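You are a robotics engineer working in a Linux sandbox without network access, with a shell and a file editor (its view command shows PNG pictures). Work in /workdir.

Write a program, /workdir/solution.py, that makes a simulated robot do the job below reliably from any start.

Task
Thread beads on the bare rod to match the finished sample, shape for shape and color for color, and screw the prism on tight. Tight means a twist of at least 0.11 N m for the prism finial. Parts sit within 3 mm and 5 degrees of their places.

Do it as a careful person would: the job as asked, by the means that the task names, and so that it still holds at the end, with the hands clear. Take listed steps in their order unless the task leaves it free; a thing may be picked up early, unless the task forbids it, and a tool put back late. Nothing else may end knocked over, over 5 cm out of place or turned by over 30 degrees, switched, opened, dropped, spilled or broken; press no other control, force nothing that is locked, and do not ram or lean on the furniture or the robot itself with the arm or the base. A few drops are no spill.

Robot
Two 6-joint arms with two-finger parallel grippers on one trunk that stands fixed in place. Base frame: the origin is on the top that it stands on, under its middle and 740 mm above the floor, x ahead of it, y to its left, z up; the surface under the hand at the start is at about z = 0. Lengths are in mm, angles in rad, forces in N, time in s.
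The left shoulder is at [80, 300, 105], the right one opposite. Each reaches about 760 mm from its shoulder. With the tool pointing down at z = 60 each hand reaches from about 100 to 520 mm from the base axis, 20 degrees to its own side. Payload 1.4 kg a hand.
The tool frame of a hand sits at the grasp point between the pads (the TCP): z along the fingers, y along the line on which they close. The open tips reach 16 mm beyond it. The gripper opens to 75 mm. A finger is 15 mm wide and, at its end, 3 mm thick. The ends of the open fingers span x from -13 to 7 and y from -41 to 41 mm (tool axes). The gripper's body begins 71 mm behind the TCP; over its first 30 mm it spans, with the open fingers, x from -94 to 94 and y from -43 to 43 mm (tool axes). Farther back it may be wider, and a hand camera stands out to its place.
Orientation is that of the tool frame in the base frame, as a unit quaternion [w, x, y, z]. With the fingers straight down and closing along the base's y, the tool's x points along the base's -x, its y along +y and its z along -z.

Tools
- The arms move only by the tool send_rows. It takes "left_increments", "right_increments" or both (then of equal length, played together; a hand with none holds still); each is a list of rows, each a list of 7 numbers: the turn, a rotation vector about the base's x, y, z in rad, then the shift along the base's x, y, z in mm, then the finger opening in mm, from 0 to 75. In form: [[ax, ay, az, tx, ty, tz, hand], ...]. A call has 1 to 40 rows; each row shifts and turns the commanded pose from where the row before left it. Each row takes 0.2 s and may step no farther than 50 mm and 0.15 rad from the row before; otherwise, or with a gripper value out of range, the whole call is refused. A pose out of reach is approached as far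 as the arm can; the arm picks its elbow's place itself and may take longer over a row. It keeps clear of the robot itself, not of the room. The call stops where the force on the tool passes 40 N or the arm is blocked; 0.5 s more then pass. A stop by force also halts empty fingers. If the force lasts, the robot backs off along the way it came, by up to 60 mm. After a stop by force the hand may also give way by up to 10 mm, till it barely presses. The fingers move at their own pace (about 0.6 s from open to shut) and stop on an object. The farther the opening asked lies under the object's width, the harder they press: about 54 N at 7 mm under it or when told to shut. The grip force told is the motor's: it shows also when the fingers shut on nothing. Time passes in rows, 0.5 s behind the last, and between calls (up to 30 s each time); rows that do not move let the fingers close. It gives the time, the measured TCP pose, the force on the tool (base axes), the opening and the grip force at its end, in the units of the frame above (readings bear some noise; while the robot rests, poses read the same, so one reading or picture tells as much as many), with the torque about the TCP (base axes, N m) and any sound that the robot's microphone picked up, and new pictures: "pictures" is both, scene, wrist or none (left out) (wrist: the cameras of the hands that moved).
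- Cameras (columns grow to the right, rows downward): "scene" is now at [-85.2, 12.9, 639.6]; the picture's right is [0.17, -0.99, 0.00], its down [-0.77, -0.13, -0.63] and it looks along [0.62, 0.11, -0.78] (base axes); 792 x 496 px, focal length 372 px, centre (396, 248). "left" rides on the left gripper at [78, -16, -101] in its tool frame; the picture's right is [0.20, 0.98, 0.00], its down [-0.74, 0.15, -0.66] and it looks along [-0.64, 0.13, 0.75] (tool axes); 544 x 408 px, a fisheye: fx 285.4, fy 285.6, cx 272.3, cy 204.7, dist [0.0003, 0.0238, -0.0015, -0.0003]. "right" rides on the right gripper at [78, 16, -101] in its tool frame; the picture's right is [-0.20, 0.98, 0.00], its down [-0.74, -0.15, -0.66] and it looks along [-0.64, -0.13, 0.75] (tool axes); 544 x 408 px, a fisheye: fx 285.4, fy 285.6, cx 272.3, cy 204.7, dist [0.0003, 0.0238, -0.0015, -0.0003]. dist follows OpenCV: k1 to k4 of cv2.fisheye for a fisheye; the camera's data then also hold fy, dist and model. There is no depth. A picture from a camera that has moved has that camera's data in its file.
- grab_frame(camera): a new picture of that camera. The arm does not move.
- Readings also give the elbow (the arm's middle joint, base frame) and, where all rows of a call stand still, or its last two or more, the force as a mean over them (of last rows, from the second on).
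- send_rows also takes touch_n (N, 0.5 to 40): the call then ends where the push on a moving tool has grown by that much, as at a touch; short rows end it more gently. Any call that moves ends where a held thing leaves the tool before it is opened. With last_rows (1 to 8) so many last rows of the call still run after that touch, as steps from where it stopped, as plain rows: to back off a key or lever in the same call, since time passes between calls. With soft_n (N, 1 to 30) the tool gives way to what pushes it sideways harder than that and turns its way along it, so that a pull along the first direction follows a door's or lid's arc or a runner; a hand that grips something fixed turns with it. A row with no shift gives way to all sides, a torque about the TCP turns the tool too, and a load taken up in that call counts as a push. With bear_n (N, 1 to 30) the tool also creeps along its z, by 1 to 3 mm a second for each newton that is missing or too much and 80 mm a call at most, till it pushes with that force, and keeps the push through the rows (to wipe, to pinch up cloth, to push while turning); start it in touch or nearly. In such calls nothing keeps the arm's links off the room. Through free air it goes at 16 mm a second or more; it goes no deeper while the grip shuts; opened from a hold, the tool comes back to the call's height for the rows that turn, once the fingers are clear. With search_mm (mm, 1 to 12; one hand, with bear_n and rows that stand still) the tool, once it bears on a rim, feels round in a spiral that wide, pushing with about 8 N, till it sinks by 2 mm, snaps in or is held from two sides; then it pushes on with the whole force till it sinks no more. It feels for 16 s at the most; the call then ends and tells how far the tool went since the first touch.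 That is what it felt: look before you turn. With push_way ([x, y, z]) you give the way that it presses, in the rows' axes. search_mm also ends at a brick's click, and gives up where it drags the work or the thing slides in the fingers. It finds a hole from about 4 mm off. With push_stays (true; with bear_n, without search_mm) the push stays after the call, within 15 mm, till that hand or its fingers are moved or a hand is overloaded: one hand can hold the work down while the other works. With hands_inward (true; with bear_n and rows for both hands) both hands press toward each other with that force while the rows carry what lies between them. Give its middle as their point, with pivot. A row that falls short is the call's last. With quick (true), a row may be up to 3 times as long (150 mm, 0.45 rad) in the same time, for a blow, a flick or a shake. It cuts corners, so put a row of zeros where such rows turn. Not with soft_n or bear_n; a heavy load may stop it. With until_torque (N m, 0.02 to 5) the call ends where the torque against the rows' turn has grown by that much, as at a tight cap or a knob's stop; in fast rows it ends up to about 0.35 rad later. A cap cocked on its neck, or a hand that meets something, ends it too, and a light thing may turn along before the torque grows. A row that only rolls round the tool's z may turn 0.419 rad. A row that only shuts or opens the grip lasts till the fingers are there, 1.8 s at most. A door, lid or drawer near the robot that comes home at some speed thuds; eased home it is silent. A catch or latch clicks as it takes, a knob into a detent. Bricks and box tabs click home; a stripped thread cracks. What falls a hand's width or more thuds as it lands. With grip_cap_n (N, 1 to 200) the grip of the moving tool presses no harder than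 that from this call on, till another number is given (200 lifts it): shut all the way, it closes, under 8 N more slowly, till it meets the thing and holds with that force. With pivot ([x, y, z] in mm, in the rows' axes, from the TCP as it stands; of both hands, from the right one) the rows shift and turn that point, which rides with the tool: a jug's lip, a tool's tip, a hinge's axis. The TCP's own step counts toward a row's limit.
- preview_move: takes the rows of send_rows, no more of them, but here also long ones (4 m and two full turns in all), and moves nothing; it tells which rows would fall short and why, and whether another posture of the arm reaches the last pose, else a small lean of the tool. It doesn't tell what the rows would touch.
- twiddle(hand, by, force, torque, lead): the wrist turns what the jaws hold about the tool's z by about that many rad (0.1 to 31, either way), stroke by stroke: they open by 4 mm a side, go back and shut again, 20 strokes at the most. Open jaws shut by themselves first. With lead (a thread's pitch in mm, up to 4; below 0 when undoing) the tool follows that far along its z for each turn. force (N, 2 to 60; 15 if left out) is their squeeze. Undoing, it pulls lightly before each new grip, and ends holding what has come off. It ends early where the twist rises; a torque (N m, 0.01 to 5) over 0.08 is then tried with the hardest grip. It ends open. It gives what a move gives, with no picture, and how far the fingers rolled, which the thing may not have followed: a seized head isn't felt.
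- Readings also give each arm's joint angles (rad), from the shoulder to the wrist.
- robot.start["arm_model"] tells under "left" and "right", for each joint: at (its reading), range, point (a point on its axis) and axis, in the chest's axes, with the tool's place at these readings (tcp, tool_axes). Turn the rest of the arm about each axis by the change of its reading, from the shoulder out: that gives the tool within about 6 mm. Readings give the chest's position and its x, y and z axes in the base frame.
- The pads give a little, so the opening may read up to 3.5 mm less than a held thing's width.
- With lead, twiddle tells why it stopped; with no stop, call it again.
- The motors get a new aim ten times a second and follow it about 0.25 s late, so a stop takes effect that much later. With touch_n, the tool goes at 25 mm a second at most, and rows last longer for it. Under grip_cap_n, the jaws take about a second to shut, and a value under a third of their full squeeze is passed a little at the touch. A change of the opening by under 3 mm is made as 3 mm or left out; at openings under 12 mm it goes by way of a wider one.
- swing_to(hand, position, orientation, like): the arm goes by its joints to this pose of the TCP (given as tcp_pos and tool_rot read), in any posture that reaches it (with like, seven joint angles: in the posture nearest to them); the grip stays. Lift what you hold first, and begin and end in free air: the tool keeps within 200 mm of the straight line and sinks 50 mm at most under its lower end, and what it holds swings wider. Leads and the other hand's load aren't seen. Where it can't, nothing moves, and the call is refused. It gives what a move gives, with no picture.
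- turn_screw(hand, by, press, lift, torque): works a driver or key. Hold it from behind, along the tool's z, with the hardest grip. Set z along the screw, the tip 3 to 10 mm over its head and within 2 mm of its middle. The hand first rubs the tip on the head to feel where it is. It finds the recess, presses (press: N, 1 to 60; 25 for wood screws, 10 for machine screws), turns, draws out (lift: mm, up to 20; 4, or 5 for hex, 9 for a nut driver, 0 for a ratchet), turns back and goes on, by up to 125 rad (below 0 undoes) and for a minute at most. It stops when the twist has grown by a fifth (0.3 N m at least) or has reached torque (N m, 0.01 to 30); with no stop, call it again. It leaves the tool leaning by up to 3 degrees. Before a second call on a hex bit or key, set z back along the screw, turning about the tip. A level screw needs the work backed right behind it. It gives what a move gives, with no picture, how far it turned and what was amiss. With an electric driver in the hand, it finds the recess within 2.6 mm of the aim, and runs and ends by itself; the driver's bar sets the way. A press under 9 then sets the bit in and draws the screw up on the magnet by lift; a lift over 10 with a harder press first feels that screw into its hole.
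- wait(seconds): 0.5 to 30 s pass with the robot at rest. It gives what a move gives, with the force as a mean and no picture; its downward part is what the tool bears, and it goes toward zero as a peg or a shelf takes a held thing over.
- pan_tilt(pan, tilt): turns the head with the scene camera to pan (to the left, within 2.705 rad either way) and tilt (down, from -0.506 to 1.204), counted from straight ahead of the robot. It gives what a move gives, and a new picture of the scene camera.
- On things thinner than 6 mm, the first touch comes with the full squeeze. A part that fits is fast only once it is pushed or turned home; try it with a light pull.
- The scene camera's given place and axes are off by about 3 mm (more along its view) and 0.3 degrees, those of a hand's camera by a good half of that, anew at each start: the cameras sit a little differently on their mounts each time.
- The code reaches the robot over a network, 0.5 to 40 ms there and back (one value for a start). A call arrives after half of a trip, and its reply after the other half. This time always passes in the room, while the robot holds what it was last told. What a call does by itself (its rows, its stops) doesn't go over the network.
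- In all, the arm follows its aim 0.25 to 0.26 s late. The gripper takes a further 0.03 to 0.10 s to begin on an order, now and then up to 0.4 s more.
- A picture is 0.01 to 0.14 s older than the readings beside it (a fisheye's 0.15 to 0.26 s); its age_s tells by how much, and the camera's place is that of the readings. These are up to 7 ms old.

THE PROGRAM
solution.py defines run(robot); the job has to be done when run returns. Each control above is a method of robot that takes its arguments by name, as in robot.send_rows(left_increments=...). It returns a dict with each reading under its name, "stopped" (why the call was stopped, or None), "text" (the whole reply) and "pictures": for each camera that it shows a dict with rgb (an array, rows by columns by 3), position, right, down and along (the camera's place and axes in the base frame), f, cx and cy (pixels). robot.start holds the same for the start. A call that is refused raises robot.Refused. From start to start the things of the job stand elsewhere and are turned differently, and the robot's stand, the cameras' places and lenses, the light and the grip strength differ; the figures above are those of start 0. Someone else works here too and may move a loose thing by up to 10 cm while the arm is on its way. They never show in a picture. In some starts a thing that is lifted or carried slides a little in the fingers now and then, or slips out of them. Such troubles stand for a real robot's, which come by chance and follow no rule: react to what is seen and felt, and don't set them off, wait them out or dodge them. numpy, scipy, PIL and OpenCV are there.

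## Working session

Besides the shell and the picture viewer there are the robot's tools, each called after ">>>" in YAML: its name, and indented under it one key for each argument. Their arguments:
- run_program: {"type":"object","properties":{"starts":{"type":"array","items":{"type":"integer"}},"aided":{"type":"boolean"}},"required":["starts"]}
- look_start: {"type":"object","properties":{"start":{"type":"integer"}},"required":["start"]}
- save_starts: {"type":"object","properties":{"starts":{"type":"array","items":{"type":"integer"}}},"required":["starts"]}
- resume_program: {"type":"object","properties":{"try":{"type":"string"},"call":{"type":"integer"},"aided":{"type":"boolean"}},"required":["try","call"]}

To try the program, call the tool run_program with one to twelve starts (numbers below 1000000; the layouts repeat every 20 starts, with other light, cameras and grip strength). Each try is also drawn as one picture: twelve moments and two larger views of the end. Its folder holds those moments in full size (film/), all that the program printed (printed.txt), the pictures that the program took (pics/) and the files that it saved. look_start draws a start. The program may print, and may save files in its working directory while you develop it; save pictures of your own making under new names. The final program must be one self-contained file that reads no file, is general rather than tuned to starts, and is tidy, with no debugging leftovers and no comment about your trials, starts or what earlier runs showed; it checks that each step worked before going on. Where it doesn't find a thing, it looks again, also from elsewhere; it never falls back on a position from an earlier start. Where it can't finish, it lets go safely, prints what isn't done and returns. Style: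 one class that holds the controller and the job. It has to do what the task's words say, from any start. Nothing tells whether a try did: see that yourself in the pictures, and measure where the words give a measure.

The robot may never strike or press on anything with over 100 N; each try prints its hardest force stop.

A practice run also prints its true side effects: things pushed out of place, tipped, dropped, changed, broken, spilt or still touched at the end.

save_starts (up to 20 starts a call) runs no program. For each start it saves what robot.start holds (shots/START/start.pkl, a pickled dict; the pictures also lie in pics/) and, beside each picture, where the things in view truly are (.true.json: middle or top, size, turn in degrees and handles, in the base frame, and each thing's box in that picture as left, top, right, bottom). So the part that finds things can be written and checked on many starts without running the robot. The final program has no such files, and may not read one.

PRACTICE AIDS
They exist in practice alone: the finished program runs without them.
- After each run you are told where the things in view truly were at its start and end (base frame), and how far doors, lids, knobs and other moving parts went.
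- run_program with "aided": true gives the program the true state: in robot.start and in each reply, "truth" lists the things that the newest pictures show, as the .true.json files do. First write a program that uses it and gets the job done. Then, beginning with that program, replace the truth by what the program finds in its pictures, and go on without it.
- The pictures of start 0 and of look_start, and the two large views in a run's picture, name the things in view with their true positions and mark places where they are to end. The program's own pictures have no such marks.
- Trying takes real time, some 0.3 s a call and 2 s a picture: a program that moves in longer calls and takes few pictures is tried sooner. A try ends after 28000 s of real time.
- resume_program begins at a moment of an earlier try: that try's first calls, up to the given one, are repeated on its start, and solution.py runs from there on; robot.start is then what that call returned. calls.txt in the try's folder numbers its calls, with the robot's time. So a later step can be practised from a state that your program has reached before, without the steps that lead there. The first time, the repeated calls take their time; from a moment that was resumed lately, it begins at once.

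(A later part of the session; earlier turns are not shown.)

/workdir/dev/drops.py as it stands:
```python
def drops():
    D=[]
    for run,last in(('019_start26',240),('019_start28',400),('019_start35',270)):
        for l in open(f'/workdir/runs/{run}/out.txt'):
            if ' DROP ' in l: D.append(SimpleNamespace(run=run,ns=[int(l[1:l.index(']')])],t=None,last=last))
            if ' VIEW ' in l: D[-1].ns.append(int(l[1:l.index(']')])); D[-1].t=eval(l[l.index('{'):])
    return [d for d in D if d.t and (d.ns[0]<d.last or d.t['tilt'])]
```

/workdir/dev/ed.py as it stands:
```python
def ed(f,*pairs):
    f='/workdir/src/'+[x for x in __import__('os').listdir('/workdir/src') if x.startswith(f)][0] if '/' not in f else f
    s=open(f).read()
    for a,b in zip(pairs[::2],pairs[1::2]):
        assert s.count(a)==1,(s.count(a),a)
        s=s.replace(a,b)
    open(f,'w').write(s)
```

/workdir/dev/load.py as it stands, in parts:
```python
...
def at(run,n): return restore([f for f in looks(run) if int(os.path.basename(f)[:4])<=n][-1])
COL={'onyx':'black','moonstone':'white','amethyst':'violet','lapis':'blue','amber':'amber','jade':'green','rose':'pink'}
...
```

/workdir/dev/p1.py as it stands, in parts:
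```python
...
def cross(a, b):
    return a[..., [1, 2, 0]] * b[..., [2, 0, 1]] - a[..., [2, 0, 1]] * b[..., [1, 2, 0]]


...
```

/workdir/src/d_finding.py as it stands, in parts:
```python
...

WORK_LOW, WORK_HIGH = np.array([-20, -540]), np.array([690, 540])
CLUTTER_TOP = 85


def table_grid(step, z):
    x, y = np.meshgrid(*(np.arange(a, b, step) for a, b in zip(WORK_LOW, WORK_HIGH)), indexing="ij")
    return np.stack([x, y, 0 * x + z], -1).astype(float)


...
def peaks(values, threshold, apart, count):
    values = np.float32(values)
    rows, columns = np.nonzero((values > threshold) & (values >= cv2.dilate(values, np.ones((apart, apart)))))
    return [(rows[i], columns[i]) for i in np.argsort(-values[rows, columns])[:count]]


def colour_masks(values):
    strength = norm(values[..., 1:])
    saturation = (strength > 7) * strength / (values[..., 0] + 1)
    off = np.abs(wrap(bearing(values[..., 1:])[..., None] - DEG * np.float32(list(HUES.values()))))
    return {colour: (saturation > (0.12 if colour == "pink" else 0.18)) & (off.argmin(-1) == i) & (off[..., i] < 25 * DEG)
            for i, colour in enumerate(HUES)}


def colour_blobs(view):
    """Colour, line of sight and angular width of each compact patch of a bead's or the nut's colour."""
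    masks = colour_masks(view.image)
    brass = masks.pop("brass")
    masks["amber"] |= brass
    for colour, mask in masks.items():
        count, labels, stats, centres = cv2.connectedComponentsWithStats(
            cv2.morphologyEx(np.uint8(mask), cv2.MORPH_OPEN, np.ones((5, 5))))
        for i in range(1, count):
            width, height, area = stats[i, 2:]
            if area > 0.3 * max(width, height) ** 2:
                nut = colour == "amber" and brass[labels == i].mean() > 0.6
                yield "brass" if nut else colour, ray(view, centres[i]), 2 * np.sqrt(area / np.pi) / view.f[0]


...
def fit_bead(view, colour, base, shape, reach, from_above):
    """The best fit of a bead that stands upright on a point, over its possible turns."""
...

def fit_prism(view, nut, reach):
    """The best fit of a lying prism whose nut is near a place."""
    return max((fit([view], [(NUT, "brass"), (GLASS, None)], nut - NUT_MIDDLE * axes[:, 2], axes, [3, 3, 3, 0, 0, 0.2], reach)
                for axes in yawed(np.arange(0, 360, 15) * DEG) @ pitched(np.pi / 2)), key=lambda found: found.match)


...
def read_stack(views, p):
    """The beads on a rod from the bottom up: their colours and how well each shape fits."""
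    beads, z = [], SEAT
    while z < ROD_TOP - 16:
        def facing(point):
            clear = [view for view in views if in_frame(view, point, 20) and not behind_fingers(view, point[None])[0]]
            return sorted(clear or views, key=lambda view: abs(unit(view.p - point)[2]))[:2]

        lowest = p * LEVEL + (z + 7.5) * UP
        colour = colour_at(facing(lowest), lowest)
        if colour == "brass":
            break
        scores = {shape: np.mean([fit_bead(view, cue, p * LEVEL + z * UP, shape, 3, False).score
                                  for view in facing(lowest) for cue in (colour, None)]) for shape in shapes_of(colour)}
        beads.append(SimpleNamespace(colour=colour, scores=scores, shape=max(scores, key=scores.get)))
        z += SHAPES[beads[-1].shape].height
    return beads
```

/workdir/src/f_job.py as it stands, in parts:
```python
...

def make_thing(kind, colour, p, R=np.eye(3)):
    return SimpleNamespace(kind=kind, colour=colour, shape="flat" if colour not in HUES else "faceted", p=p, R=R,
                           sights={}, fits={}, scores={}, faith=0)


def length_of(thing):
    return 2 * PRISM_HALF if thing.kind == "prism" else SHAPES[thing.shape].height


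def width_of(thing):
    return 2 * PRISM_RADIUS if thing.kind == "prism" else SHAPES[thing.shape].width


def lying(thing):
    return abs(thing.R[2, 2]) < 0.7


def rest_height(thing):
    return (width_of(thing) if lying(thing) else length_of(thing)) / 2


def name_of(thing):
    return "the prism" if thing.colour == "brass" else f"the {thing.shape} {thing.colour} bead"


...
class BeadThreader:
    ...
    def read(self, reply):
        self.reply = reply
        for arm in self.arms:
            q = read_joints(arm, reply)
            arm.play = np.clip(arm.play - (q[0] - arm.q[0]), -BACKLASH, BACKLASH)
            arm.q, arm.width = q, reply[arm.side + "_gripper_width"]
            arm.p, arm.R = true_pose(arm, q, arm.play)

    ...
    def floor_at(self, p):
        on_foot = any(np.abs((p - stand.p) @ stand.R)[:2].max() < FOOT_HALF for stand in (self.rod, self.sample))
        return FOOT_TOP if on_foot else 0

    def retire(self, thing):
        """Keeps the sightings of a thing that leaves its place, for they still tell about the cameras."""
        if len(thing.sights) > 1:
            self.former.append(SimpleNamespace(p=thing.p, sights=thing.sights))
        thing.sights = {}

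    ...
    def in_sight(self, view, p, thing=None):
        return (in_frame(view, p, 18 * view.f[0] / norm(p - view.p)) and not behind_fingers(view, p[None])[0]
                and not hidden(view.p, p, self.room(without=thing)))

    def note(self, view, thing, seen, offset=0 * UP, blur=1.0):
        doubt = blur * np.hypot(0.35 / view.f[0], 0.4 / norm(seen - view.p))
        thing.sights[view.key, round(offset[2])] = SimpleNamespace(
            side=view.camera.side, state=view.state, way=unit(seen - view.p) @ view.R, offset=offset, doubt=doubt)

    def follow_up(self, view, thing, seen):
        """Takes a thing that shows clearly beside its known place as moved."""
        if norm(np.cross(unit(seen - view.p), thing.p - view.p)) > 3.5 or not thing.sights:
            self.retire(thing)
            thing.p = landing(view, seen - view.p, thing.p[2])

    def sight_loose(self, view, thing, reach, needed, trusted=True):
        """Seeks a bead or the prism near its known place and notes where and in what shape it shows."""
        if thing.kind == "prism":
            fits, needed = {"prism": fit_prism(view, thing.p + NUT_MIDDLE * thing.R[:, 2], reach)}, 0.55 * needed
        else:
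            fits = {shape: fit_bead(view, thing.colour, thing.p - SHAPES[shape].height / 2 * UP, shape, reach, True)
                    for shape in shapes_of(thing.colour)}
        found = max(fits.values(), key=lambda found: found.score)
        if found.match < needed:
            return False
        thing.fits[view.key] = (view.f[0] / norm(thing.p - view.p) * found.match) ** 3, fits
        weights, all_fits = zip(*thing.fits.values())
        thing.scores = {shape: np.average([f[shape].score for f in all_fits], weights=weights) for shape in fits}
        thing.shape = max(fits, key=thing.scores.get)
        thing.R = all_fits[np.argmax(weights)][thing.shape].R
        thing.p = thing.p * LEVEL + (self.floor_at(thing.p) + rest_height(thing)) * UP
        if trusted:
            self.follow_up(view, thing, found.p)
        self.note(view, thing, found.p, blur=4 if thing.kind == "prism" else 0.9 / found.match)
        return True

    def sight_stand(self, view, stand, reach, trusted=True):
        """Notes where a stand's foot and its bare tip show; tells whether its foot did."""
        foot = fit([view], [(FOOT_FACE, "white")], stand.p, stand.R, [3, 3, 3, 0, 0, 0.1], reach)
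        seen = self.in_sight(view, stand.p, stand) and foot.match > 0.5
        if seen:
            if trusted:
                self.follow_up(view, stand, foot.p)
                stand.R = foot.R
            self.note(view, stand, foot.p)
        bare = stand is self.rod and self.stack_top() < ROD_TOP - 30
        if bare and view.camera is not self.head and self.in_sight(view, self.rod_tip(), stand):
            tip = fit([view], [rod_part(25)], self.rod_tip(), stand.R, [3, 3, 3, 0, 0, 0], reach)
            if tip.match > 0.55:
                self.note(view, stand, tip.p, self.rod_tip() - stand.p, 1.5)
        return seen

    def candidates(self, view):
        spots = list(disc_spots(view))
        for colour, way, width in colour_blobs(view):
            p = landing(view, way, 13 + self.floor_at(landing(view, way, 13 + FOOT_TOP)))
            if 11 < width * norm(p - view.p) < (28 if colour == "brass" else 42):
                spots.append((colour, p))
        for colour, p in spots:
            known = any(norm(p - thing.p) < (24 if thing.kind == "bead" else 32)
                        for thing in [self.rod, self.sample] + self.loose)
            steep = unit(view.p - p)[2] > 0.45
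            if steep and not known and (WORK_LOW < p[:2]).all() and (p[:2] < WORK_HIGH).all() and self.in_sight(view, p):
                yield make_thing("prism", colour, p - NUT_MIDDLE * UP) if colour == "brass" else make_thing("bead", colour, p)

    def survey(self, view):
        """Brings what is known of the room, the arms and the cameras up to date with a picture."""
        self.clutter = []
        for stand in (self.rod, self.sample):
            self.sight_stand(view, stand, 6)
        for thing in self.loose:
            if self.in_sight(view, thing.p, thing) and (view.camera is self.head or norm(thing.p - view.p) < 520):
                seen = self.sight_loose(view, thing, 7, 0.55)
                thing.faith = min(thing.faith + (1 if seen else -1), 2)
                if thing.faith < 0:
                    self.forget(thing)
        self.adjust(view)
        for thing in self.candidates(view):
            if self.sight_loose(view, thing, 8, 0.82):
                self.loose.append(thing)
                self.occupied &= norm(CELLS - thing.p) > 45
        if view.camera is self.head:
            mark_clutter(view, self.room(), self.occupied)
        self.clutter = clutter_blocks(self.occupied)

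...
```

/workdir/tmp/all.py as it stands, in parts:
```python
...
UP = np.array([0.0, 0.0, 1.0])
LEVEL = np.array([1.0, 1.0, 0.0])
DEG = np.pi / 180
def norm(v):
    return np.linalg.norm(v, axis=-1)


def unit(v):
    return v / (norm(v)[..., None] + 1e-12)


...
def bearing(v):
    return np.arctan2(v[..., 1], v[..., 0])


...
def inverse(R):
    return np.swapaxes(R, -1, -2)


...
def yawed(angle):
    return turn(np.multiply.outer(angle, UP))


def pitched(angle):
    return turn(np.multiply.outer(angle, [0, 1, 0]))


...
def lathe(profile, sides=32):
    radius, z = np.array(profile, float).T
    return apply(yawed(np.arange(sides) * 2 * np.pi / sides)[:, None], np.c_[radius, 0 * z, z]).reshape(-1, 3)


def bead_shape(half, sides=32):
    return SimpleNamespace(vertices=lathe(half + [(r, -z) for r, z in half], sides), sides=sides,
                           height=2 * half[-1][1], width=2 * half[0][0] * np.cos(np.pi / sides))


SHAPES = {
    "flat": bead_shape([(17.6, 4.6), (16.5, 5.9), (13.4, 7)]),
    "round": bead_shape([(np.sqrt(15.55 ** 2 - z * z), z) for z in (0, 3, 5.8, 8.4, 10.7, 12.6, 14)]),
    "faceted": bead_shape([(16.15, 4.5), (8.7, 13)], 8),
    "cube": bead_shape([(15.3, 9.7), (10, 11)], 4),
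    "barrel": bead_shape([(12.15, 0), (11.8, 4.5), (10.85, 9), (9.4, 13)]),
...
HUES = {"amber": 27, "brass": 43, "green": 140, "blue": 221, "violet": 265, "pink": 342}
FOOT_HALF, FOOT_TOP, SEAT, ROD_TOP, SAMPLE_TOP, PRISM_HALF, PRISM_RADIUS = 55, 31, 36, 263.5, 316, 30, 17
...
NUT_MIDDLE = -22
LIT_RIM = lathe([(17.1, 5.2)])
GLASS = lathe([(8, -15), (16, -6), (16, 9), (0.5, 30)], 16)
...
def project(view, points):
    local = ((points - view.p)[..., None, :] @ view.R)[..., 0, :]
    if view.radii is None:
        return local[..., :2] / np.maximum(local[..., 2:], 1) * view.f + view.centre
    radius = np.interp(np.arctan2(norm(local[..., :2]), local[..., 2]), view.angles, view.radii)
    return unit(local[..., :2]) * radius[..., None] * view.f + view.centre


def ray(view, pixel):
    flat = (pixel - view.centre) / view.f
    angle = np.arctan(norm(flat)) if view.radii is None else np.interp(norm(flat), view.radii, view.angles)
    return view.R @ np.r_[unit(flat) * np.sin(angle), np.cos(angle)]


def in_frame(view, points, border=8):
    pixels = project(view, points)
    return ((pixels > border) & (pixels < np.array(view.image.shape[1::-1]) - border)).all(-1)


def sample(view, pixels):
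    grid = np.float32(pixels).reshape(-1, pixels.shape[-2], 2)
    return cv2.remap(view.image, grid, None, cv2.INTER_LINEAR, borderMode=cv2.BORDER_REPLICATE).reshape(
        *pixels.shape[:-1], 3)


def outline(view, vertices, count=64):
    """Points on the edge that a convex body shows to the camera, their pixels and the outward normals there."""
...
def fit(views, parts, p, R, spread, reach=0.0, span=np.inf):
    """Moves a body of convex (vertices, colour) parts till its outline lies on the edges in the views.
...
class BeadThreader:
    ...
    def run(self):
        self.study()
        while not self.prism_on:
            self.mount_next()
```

View /workdir/tmp/m.png

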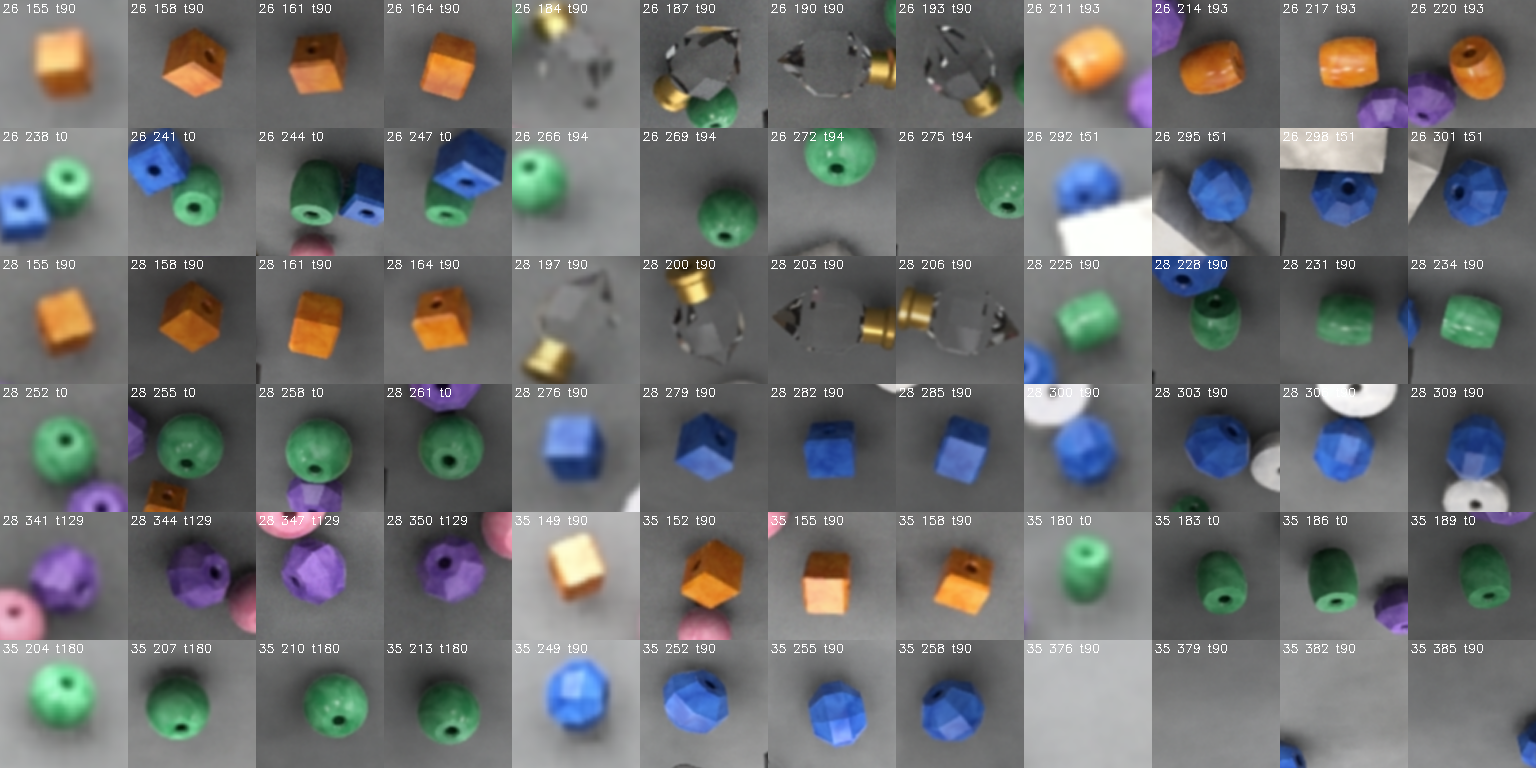

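View /workdir/tmp/n.png

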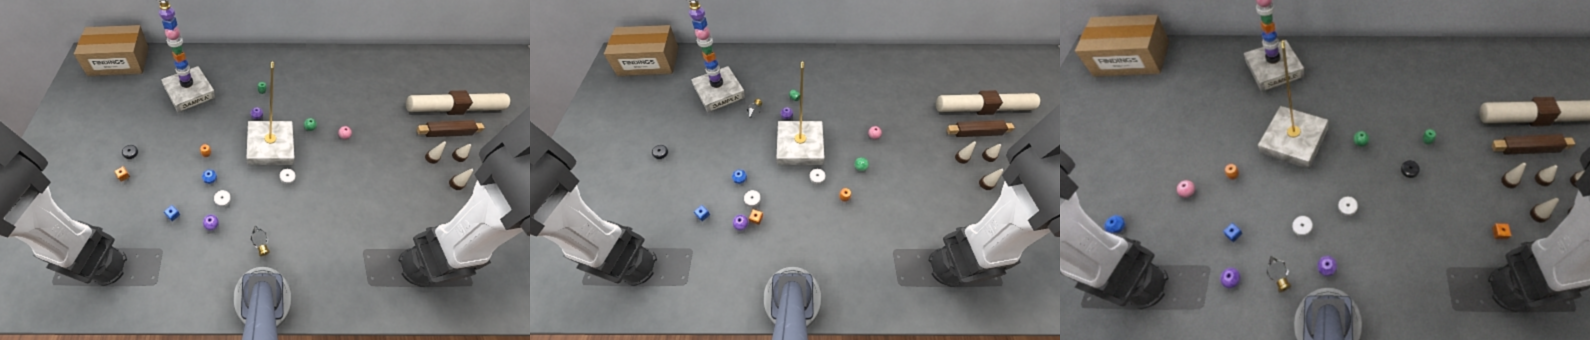

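```bash
cd /workdir && cat dev/e8.py; for r in 011 012 013; do echo == $r; ls runs/${r}_start0; tail -32 runs/${r}_start0/out.txt | cut -c1-190; done 2>&1 | tail -90
```

```text
def run(robot):
    n={257:0,320:1,330:9,347:13}[int([t for t in robot.start['truth'] if t['name']=='marble foot'][0]['centre'][0])]
    x=X(robot,n); rad=np.radians; rng=np.random.default_rng(1)
    h='right'; R=attitude(rad(20),rad(40)); c=np.array([400,-200,285.])
    x.move(h,[380,-250,170],R); x.move(h,c,R)
    sg=np.array([1,.7,1,1,-1,1])
    for mode,amps,rep in [('none',[],1),('a',[12,10,8.5,7,6,5,4,3],1),('b',[20,17,14,12,10,8,6,4],1),('c',[9,7.5,6,5,4,3],2),('d',list(np.linspace(14,2,16)),1)]:
        E=[];E2=[]
        for k in range(8):
            p=c+rng.uniform(-3,3,3); q=solve(x.A[h],p,R,x.q(h))
            qs=[q+sg*a*(-1)**i/1e3 for i,a in enumerate(amps) for _ in range(rep)]+[q]
            x.call('send_rows',right_increments=x.rows(h,qs,75)); E.append(x.meas(h)[0]-x.cmd[h][0])
            qs=[solve(x.A[h],p-[0,0,z],R,q)+sg*(amps[len(amps)//2] if amps else 0)*(-1)**(i//rep)/1e3 for i,z in enumerate(np.linspace(.5,4,8))]+[solve(x.A[h],p-[0,0,4],R,q)]
            x.call('send_rows',right_increments=x.rows(h,qs,75)); E2.append(x.meas(h)[0]-x.cmd[h][0]-E[-1])
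        np.set_printoptions(precision=2); P(mode,np.mean(E,0),np.std(E,0),'descent',np.mean(E2,0),np.std(E2,0))
    x.call('grab_frame',camera='right')
    s=np.array(x.T['finished sample']['centre']) if 'finished sample' in x.T else np.array([553,89,158.])
    for hd,z,phi in [(75,215,58),(65,120,58),(55,165,58)]:
        u=np.array([np.cos(rad(hd)),np.sin(rad(hd)),0])
        x.move(h,s*[1,1,0]-75*u+[0,0,z],attitude(rad(hd),rad(phi)),pictures='wrist',tail=2)
        if n: break
22 r to [253.1  40.6 293. ] err [-0.6 -0.8 -1.1] [0.2 0.2 1.1] F [0.8, 2.0, -0.7] [-0.05, 0.07, -0.02] w 33.0 53.5 
       [([256.0, 43.0, 286.0], -133.0, 0), ([257.0, 43.0, 132.0], -73.0, 0)]
23 r to [252.9  40.7 293. ] err [-0.5 -0.6 -1. ] [0.3 0.3 0.8] F [0.4, 1.3, -2.6] [0.02, -0.03, 0.02] w 33.0 54.6 
       [([257.0, 44.0, 286.0], -136.0, 0), ([257.0, 44.0, 132.0], -73.0, 0)]
24 r to [252.8  40.8 293. ] err [-0.8 -0.8 -0.9] [0.3 0.1 1. ] F [1.1, 2.2, -1.5] [0.01, 0.07, 0.0] w 33.0 53.6 
       [([256.0, 44.0, 286.0], -139.0, 0), ([257.0, 44.0, 132.0], -73.0, 0)]
25 r to [252.7  41.  293. ] err [-0.8 -0.4 -0.9] [0.4 0.2 0.9] F [1.1, 1.5, -0.7] [-0.02, 0.08, 0.01] w 33.0 53.9 
       [([256.0, 44.0, 286.0], -142.0, 0), ([257.0, 44.0, 132.0], -73.0, 0)]
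26 r to [252.6  41.1 293. ] err [-0.5 -0.5 -0.9] [0.3 0.2 1. ] F [1.0, -1.7, -0.9] [0.06, 0.06, 0.06] w 33.0 54.0 
       [([257.0, 44.0, 286.0], -145.0, 0), ([257.0, 44.0, 132.0], -73.0, 0)]
27 r to [252.5  41.3 293. ] err [-0.9 -0.3 -1.1] [0.4 0.2 1. ] F [1.1, 0.8, -0.8] [-0.01, 0.08, 0.0] w 33.0 54.0 
       [([257.0, 44.0, 286.0], -148.0, 0), ([257.0, 44.0, 132.0], -73.0, 0)]
28 r to [252.4  41.4 293. ] err [-0.9 -0.3 -1.1] [0.3 0.3 0.9] F [-0.2, 0.5, -1.6] [0.03, -0.08, 0.02] w 33.0 53.7 
       [([257.0, 44.0, 286.0], -151.0, 0), ([257.0, 44.0, 132.0], -73.0, 0)]
29 r to [252.3  41.6 293. ] err [-1.  -0.3 -0.9] [0.3 0.2 0.9] F [0.8, -1.5, -0.7] [0.02, 0.05, 0.02] w 33.0 53.8 
       [([257.0, 44.0, 286.0], -154.0, 0), ([257.0, 44.0, 132.0], -73.0, 0)]
30 r to [252.3  41.8 293. ] err [-0.9 -0.4 -0.9] [0.4 0.2 1. ] F [-0.2, -1.9, 0.2] [-0.01, 0.05, 0.02] w 33.0 54.2 
       [([257.0, 44.0, 286.0], -157.0, 0), ([257.0, 44.0, 132.0], -73.0, 0)]
31 grip 70.1 0.1 [0.5, 1.0, -0.1]
       [([257.0, 44.0, 286.0], -157.0, 0), ([257.0, 44.0, 132.0], -73.0, 0)]
== 012
calls.txt
film
film.png
log.pkl
out.txt
pics
printed.txt
solution.py
100 r to [254.6  39.7 294. ] err [ 0.3 -0.3  0.2] [ 0.3 -0.1  0.4] F [-0.2, 0.1, 1.8] [-0.08, -0.02, -0.02] w 31.8 53.9 
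       [([257.0, 43.0, 285.0], 136.0, 0), ([257.0, 43.0, 132.0], -73.0, 0)]
101 r to [254.3  39.7 294. ] err [ 0.7 -0.5  0.1] [ 0.2 -0.3  0.4] F [0.9, 1.2, 1.4] [-0.12, 0.0, 0.02] w 31.8 53.7 
       [([257.0, 43.0, 285.0], 131.0, 0), ([257.0, 43.0, 132.0], -73.0, 0)]
102 r to [254.   39.9 294. ] err [ 0.5 -0.5  0.2] [ 0.2 -0.3  0.4] F [0.9, 1.8, 0.7] [-0.14, 0.0, 0.01] w 31.8 54.2 
       [([257.0, 43.0, 285.0], 126.0, 0), ([257.0, 43.0, 132.0], -73.0, 0)]
103 r to [253.8  40.  294. ] err [ 0.5 -0.3  0.1] [ 0.1 -0.2  0.5] F [-0.2, -2.0, 0.7] [-0.02, 0.04, 0.08] w 31.8 53.8 
       [([257.0, 43.0, 285.0], 121.0, 0), ([257.0, 43.0, 132.0], -73.0, 0)]
104 r to [253.5  40.2 294. ] err [ 0.4 -0.3  0.3] [ 0.3 -0.3  0.6] F [1.3, 1.4, -0.9] [-0.12, 0.09, 0.05] w 31.8 53.7 
       [([257.0, 43.0, 285.0], 116.0, 0), ([257.0, 43.0, 132.0], -73.0, 0)]
105 r to [253.3  40.3 294. ] err [ 0.4 -0.4  0.1] [ 0.3 -0.3  0.6] F [1.3, 2.4, 0.9] [-0.11, 0.01, 0.0] w 31.6 54.0 
       [([257.0, 43.0, 285.0], 111.0, 0), ([257.0, 43.0, 132.0], -73.0, 0)]
106 r to [253.1  40.6 294. ] err [ 0.4 -0.3 -0. ] [ 0.1 -0.2  0.6] F [-0.3, -0.3, -1.7] [-0.04, -0.21, 0.01] w 31.6 54.5 
       [([257.0, 43.0, 285.0], 106.0, 0), ([257.0, 43.0, 132.0], -73.0, 0)]
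107 r to [252.8  40.8 294. ] err [ 0.3 -0.3  0.1] [ 0.4 -0.4  0.6] F [1.0, 0.4, -0.2] [-0.13, 0.03, 0.03] w 31.6 54.1 
       [([257.0, 43.0, 285.0], 101.0, 0), ([257.0, 43.0, 132.0], -73.0, 0)]
108 r to [252.7  41.  294. ] err [ 0.5 -0.5  0.1] [ 0.1 -0.3  0.4] F [-0.3, -0.6, 0.2] [0.04, 0.01, 0.01] w 31.6 54.0 
       [([257.0, 43.0, 285.0], 96.0, 0), ([257.0, 43.0, 132.0], -73.0, 0)]
109 r to [252.5  41.3 294. ] err [ 0.3 -0.4  0.1] [ 0.2 -0.3  0.7] F [-0.3, 0.7, -0.1] [-0.14, -0.15, -0.01] w 31.6 53.9 
       [([257.0, 43.0, 285.0], 92.0, 0), ([257.0, 43.0, 132.0], -73.0, 0)]
110 r to [252.4  41.5 294. ] err [ 0.8 -0.7  0.1] [ 0.2 -0.2  0.3] F [-0.4, 0.1, 0.4] [-0.1, -0.11, 0.01] w 31.6 53.9 
       [([257.0, 43.0, 285.0], 86.0, 0), ([257.0, 43.0, 132.0], -73.0, 0)]
111 r to [252.2  41.8 294. ] err [ 0.4 -0.6  0.3] [ 0.2 -0.2  0.5] F [-1.0, -0.3, 1.0] [-0.09, -0.1, -0.04] w 31.6 53.8 
       [([257.0, 43.0, 285.0], 82.0, 0), ([257.0, 43.0, 132.0], -73.0, 0)]
112 r to [252.2  42.1 294. ] err [ 0.8 -0.7  0.2] [-0.  -0.1  0.2] F [-0.7, -1.5, -1.1] [-0.01, -0.13, -0.02] w 31.6 53.6 
       [([257.0, 43.0, 285.0], 76.0, 0), ([257.0, 43.0, 132.0], -73.0, 0)]
113 r to [252.1  42.4 294. ] err [ 0.8 -0.9  0.2] [ 0.  -0.1  0.2] F [-1.0, -0.7, -0.6] [-0.02, -0.14, -0.01] w 31.6 54.2 
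       [([257.0, 43.0, 285.0], 71.0, 0), ([257.0, 43.0, 132.0], -73.0, 0)]
114 r to [252.   42.7 294. ] err [ 0.4 -0.8  0.1] [ 0.1 -0.1  0.4] F [0.8, 0.8, -0.5] [-0.1, 0.04, 0.03] w 31.6 53.8 
       [([257.0, 43.0, 285.0], 67.0, 0), ([257.0, 43.0, 132.0], -73.0, 0)]
115 grip 69.7 0.0 [0.4, -0.8, -0.7]
       [([257.0, 43.0, 285.0], 67.0, 0), ([257.0, 43.0, 132.0], -73.0, 0)]
== 013
calls.txt
film
film.png
log.pkl
out.txt
pics
printed.txt
solution.py
2 grip 32.8 53.9 [-0.5, 0.2, 0.2]
3 r to [254.9  39.1 292.5] err [ 0.6  1.5 -1.2] [-0.  -0.1  0.3] F [0.2, -0.4, 0.2] [0.29, -0.17, 0.03] w 32.8 54.3 
       [([257.0, 43.0, 285.0], 43.0, 0), ([257.0, 43.0, 132.0], -73.0, 0)]
4 r to [253.5  39.7 292.5] err [ 1.2  1.1 -1.2] [ 0.1 -0.1 -0.1] F [0.2, 1.5, 0.6] [-0.24, 0.07, 0.0] w 32.8 54.5 
       [([257.0, 43.0, 285.0], 17.0, 0), ([257.0, 43.0, 132.0], -73.0, 0)]
5 r to [252.5  40.8 292.5] err [ 1.   1.  -1.2] [ 0.2 -0.3 -0. ] F [0.7, -0.7, -0.9] [-0.24, 0.16, 0.05] w 32.8 54.1 
       [([257.0, 43.0, 285.0], -8.0, 0), ([257.0, 43.0, 132.0], -73.0, 0)]
6 r to [252.   42.2 292.5] err [ 1.3  0.3 -1.1] [ 0.2 -0.  -0.4] F [0.0, -1.4, -1.6] [-0.06, -0.2, 0.03] w 32.8 53.6 
       [([257.0, 43.0, 285.0], -33.0, 0), ([257.0, 43.0, 132.0], -73.0, 0)]
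7 grip 69.7 0.1 [-0.2, -0.6, -0.6]
9 grip 33.0 54.2 [0.4, 2.7, -0.4]
10 r to [254.9  39.1 292.5] err [ 0.7  1.6 -2. ] [ 0.1  0.1 -0.1] F [0.3, -0.7, 0.0] [0.26, -0.1, 0.03] w 33.0 53.8 
       [([257.0, 43.0, 285.0], -58.0, 0), ([257.0, 43.0, 132.0], -73.0, 0)]
11 r to [253.5  39.7 292.5] err [ 1.8  0.5 -1.9] [ 0.2  0.1 -0.2] F [1.5, 2.4, -0.2] [-0.1, 0.0, 0.04] w 33.0 54.1 
       [([257.0, 43.0, 285.0], -83.0, 0), ([257.0, 43.0, 132.0], -73.0, 0)]
12 r to [252.5  40.8 292.5] err [ 1.4  0.5 -2.2] [0.2 0.2 0. ] F [0.0, -1.5, -0.9] [0.07, -0.14, 0.1] w 33.0 53.8 
       [([257.0, 43.0, 284.0], -107.0, 0), ([257.0, 43.0, 132.0], -73.0, 0)]
13 r to [252.   42.2 292.5] err [-0.6  3.1 -2.2] [0.3 0.4 0.4] F [1.2, -1.6, -2.9] [0.09, -0.04, 0.29] w 33.0 54.3 
       [([255.0, 46.0, 284.0], -132.0, 0), ([255.0, 46.0, 132.0], -84.0, 0)]
14 grip 70.0 0.1 [0.3, 0.1, -1.4]
```

```bash
cd /workdir && python3 - <<'E'
exec(open('dev/ed.py').read())
s=open('src/d_finding.py').read()
a=s.index('def colour_blobs'); b=s.index('def fit_prism')
s=s[:a]+'''def colour_blobs(view, known=()):
    """Colour, line of sight and angular width of each compact patch of a bead's or the nut's colour."""
    masks = colour_masks(view.image)
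    brass = masks.pop("brass")
    masks["amber"] |= brass
    for colour, mask in masks.items():
        mask = np.uint8(mask)
        for thing in known:
            if thing.colour == colour and view.key in thing.fits:
                edge = outline(view, thing.p + SHAPES[thing.shape].vertices @ thing.R.T)[1]
                cv2.fillConvexPoly(mask, np.int32(np.round(edge)), 0)
        count, labels, stats, centres = cv2.connectedComponentsWithStats(
            cv2.morphologyEx(mask, cv2.MORPH_OPEN, np.ones((5, 5))))
        for i in range(1, count):
            width, height, area = stats[i, 2:]
            if area > 0.3 * max(width, height) ** 2:
                nut = colour == "amber" and brass[labels == i].mean() > 0.6
                yield "brass" if nut else colour, ray(view, centres[i]), 2 * np.sqrt(area / np.pi) / view.f[0]


def landing(view, way, z):
    return view.p + way * (z - view.p[2]) / min(way[2], -1e-3)


def disc_spots(view):
    """Places on the table that are lighter or darker all round than their surroundings, as flat beads are."""
    grid = table_grid(2, 9)
    light = np.log(5 + sample(view, project(view, grid))[..., 0])
    core, inner, outer = (np.array([np.roll(light, np.round(way * r / 2).astype(int), (0, 1))
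                                    for way in yawed(np.arange(16) * np.pi / 8)[:, :2, 0]]) for r in (6, 14, 28))
    for colour, full in (("white", 0.3), ("black", -0.15)):
        score = np.clip(np.r_[core - outer, inner - outer] / full, -1, 1).mean(0) * in_frame(view, grid)
        for cell in peaks(cv2.blur(score, (5, 5)), 0.5, 21, 6):
            yield colour, grid[cell]


def hole_depths(view, p, length):
    """For each way that the hole of a bead at p may run: how much darker than its rim the hole's mouth shows."""
    axes = HOLE_POSES[:, :, 2]
    facing = axes @ unit(view.p - p)
    mouths = p + np.sign(facing)[:, None] * axes * length / 2
    rings = mouths[:, None] + lathe([(1.5, 0), (5, 0)], 10) @ inverse(HOLE_POSES)
    light = np.log(5 + sample(view, project(view, rings))[..., 0])
    return np.minimum(np.percentile(light[:, 1::2], 15, axis=1) - light[:, ::2].mean(1), 1) * (np.abs(facing) > 0.35)


def shapes_of(colour):
    return list(SHAPES) if colour in HUES else ["flat"]


def rest_poses(shape, axis):
    """The poses in which a bead can rest with its hole near this axis."""
    model, tilt = SHAPES[shape], np.arccos(abs(axis[2]))
    tilt = model.tilts[np.argmin(np.abs(model.tilts - tilt))]
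    if tilt == 0:
        return yawed(np.arange(0, 2 * np.pi / model.sides, 0.27))
    return (yawed(bearing(axis)) @ pitched(tilt) @ yawed(np.pi / model.sides))[None]


def fit_loose_bead(view, colour, base, shape, axes, reach):
    """The best fit of a bead that rests on a point with its hole along one of these axes."""
    fits = []
    for R in np.vstack([rest_poses(shape, axis) for axis in axes]):
        vertices, upright = SHAPES[shape].vertices, R[2, 2] > 0.99
        part = (vertices, colour) if colour != "white" else (LIT_RIM, colour) if upright else (vertices, None)
        doubt = 0.3 if upright else 0.02 if shape == "round" else 0.12
        fits.append(fit([view], [part], base + (vertices @ R[2]).max() * UP, R, [3, 3, 3, 0, 0, doubt], reach))
    return max(fits, key=lambda found: found.score)


def fit_threaded_bead(view, colour, base, shape, reach=3):
    """The best fit of a bead that sits on a rod, judged by its flanks alone."""
    model = SHAPES[shape]
    return max((fit([view], [(model.vertices, colour)], base + model.height / 2 * UP, R, [3, 3, 3, 0, 0, 0.3], reach,
                    model.height / 2 - 0.3) for R in rest_poses(shape, UP)), key=lambda found: found.score)


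'''+s[b:]
s=s.replace('fit_bead(view, cue, p * LEVEL + z * UP, shape, 3, False)','fit_threaded_bead(view, cue, p * LEVEL + z * UP, shape)')
s=s.replace('np.array([-20, -540]), np.array([690, 540])','np.array([-60, -600]), np.array([700, 600])')
s=s.replace('CLUTTER_TOP = 85\n','CLUTTER_TOP = 85\nHOLE_POSES = (yawed(np.arange(0, 360, 3) * DEG) @ pitched(np.arange(0, 91, 3) * DEG)[:, None]).reshape(-1, 3, 3)\n')
open('src/d_finding.py','w').write(s)
ed('b_','''def bead_shape(half, sides=32):
    return SimpleNamespace(vertices=lathe(half + [(r, -z) for r, z in half], sides), sides=sides,
''','''def bead_shape(half, sides=32, tilts=(90,)):
    """A bead from half its profile; besides upright, it can rest with its hole at these tilts in degrees."""
    return SimpleNamespace(vertices=lathe(half + [(r, -z) for r, z in half], sides), sides=sides, tilts=np.r_[0, tilts] * DEG,
''','12.6, 14)]),','12.6, 14)], 32, range(33, 91)),','(8.7, 13)], 8),','(8.7, 13)], 8, (51, 90)),')
s=open('src/f_job.py').read()
a=s.index('    def follow_up'); b=s.index('    def sight_stand')
s=s[:a]+'''    def follow_up(self, view, thing, seen):
        """Takes a thing that shows clearly beside its known place as moved."""
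        if norm(np.cross(unit(seen - view.p), thing.p - view.p)) > 4 or not thing.sights:
            self.retire(thing)
            thing.p, thing.fits, thing.holes = landing(view, seen - view.p, thing.p[2]), {}, {}

    def fit_loose(self, view, thing, reach):
        """How each shape that the thing may have fits near its known place, and the best of these fits."""
        if thing.kind == "prism":
            found = fit_prism(view, thing.p + NUT_MIDDLE * thing.R[:, 2], reach)
            return {"prism": found}, found
        base, axes = thing.p * LEVEL + self.floor_at(thing.p) * UP, [hole_of(thing)[0]]
        if thing.colour not in HUES and fit_loose_bead(view, thing.colour, base, "flat", axes, reach).match < 0.9:
            axes += list(yawed(np.arange(0, 180, 15) * DEG)[:, 0])
        fits = {shape: fit_loose_bead(view, thing.colour, base, shape, axes, reach) for shape in shapes_of(thing.colour)}
        return fits, max(fits.values(), key=lambda found: found.score)

    def sight_loose(self, view, thing, reach, needed, trusted=True):
        """Seeks a bead or the prism near its known place and notes where, in what shape and how turned it shows."""
        fits, found = self.fit_loose(view, thing, reach)
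        if found.match < needed * (0.55 if thing.kind == "prism" else 1):
            return False
        if trusted:
            self.follow_up(view, thing, found.p)
        if thing.kind == "bead" and thing.colour in HUES:
            thing.holes[view.key] = hole_depths(view, found.p, 22 if found is fits["cube"] else 27)
            if abs(hole_of(thing)[0] @ fits["round"].R[:, 2]) < 0.99:
                thing.fits = {}
                fits, found = self.fit_loose(view, thing, reach)
        thing.fits[view.key] = (view.f[0] / norm(thing.p - view.p) * found.match) ** 3, fits
        weights, all_fits = zip(*thing.fits.values())
        thing.scores = {shape: np.average([f[shape].score for f in all_fits], weights=weights) for shape in fits}
        thing.shape = max(fits, key=thing.scores.get)
        thing.R = all_fits[np.argmax(weights)][thing.shape].R
        thing.p = thing.p * LEVEL + (self.floor_at(thing.p) + extent(thing, UP) / 2) * UP
        self.note(view, thing, found.p, blur=4 if lying(thing) else 0.9 / found.match)
        return True

'''+s[b:]
a=s.index('def make_thing'); b=s.index('def name_of')
s=s[:a]+'''def make_thing(kind, colour, p, R=np.eye(3)):
    return SimpleNamespace(kind=kind, colour=colour, shape=None, p=p, R=R, sights={}, fits={}, holes={}, scores={}, faith=0)


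def length_of(thing):
    return 2 * PRISM_HALF if thing.kind == "prism" else SHAPES[thing.shape].height


def extent(thing, way):
    vertices = GLASS if thing.kind == "prism" else SHAPES[thing.shape].vertices
    return np.ptp(way @ thing.R @ vertices.T, axis=-1)


def lying(thing):
    return abs(thing.R[2, 2]) < 0.95


def hole_of(bead):
    """The way that a bead's hole runs by all its sightings, and how sure that is."""
    evidence = sum(bead.holes.values(), 0.25 * (HOLE_POSES[:, 2, 2] > 0.99))
    return HOLE_POSES[np.argmax(evidence), :, 2], evidence.max()


'''+s[b:]
a=s.index('    def candidates'); b=s.index('    def survey')
s=s[:a]+'''    def candidates(self, view):
        """Things that may show in a picture and are not yet known."""
        spots = []
        for colour, way, width in colour_blobs(view, self.loose):
            p = landing(view, way, 13 + self.floor_at(landing(view, way, 13 + FOOT_TOP)))
            if 11 < width * norm(p - view.p) < (28 if colour == "brass" else 42):
                spots.append((colour, p))
        for colour, p in spots + list(disc_spots(view)):
            known = any(norm(p - thing.p) < (18 if thing.kind == "bead" else 30)
                        for thing in [self.rod, self.sample] + self.loose)
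            steep = unit(view.p - p)[2] > 0.45
            if steep and not known and (WORK_LOW < p[:2]).all() and (p[:2] < WORK_HIGH).all() and self.in_sight(view, p):
                yield make_thing("prism", colour, p - NUT_MIDDLE * UP) if colour == "brass" else make_thing("bead", colour, p)

'''+s[b:]
open('src/f_job.py','w').write(s)
E
cat > tmp/v2.py <<'E'
exec(open('dev/load.py').read()); exec(open('dev/drops.py').read())
D=drops()+[SimpleNamespace(run='017_start13',ns=[86,102,106,113],t=dict(name='flat onyx',centre=[195,72,17],tilt=90,yaw=-111))]
for d in D:
    if 'prism' in d.t['name']: continue
    th=make_thing('bead',COL[d.t['name'].split()[1]],np.array(d.t['centre'])*LEVEL+[0,0,13]); out=[]
    for n in d.ns:
        j,(v,)=at(d.run,n); m0=j.fit_loose(v,th,8)[1].match
        if j.sight_loose(v,th,8,.5): a,e=hole_of(th); out.append(f"{m0:.2f} {th.shape[:4]} {th.scores[th.shape]:.2f} t{np.arccos(a[2])/DEG:3.0f} h{bearing(a)/DEG:4.0f} e{e:.1f}")
        else: out.append('-')
    print(d.run[-2:],d.ns[0],d.t['name'][:4],'%3d %4d'%(d.t['tilt'],d.t['yaw']),'|',' | '.join(out),round(bearing(th.R[:,2])/DEG))
E
python3 tmp/v2.py
```

```text
26 155 cube  90    7 | 0.92 cube 0.75 t  6 h  -6 e0.2 | 0.61 cube 0.70 t 84 h  96 e0.5 | 0.88 cube 0.69 t 90 h  99 e0.7 | 0.92 cube 0.75 t 90 h  99 e0.7 98
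26 211 barr  93   37 | 0.70 cube 0.54 t  6 h -24 e0.2 | - | - | - -102
26 238 barr   0 -104 | 0.84 barr 0.73 t  6 h 150 e0.7 | 0.81 barr 0.70 t  6 h 114 e1.5 | 0.93 barr 0.78 t  6 h 147 e1.9 | 0.63 barr 0.76 t  6 h 138 e2.3 31
26 266 roun  94  155 | 0.99 roun 0.93 t  6 h-147 e0.7 | 0.95 roun 0.89 t  6 h-147 e1.7 | 0.98 roun 0.89 t  3 h 144 e2.6 | 0.97 roun 0.88 t  3 h 144 e3.6 177
26 292 face  51  -77 | 0.82 roun 0.59 t 54 h-177 e0.3 | 0.91 face 0.75 t 54 h-177 e0.3 | 0.70 face 0.68 t 48 h 180 e1.1 | 0.86 face 0.70 t 48 h 177 e2.0 178
28 155 cube  90   18 | 0.88 cube 0.68 t  6 h  27 e0.3 | 0.55 cube 0.67 t 84 h 114 e0.3 | 0.93 cube 0.73 t 84 h 114 e0.3 | 0.91 cube 0.73 t 81 h 105 e0.8 107
28 225 barr  90   30 | 0.59 face 0.45 t  3 h -27 e0.2 | 0.60 barr 0.63 t 81 h 120 e0.7 | 0.95 barr 0.72 t 81 h 120 e0.7 | 0.96 barr 0.80 t 81 h 120 e0.7 120
28 252 roun   0 -121 | 0.97 roun 0.89 t  3 h-108 e1.0 | 0.96 roun 0.85 t  3 h 153 e1.9 | 0.95 roun 0.84 t  3 h  57 e2.7 | 0.96 roun 0.85 t  3 h  57 e3.7 -85
28 276 cube  90    2 | 0.79 barr 0.58 t  3 h -99 e0.3 | 0.61 cube 0.70 t 87 h  90 e0.4 | 0.79 cube 0.65 t 90 h -90 e0.3 | 0.90 cube 0.68 t 90 h -90 e0.3 -88
28 300 face  90 -158 | 0.88 roun 0.68 t  6 h  99 e0.2 | 0.56 face 0.66 t 81 h 117 e0.6 | 0.95 face 0.73 t 81 h 117 e0.6 | 0.94 face 0.76 t 81 h 117 e0.6 112
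28 341 face 129   -7 | 0.96 roun 0.84 t 45 h-159 e0.2 | 0.88 face 0.74 t 45 h-150 e1.2 | 0.94 face 0.79 t 45 h-153 e1.4 | 0.79 face 0.77 t 45 h-153 e2.4 -155
35 149 cube  90 -159 | 0.87 cube 0.70 t  6 h-117 e0.2 | 0.55 cube 0.76 t 84 h 102 e0.4 | 0.86 cube 0.71 t 84 h 102 e0.4 | 0.88 cube 0.72 t 81 h 111 e0.7 113
35 180 barr   0  -94 | 0.98 barr 0.91 t  6 h 159 e0.4 | 0.93 barr 0.82 t  6 h 159 e1.4 | 0.91 barr 0.82 t  6 h-141 e1.9 | 0.97 barr 0.84 t  6 h-177 e2.1 0
35 204 roun 180    9 | 0.99 roun 0.94 t  3 h 156 e0.7 | 0.89 roun 0.84 t  3 h-141 e1.6 | 0.98 roun 0.89 t  3 h-141 e2.5 | 0.97 roun 0.90 t  3 h-141 e3.5 -177
35 249 face  90   -1 | 0.88 roun 0.70 t  6 h-138 e0.2 | 0.70 face 0.82 t 84 h -87 e0.7 | 0.93 face 0.80 t 84 h -87 e0.7 | 0.92 face 0.80 t 84 h -90 e1.2 -91
13 86 flat  90 -111 | 0.96 flat 0.84 t  0 h   0 e0.2 | 0.60 flat 0.59 t  0 h   0 e0.2 | - | - -27
```

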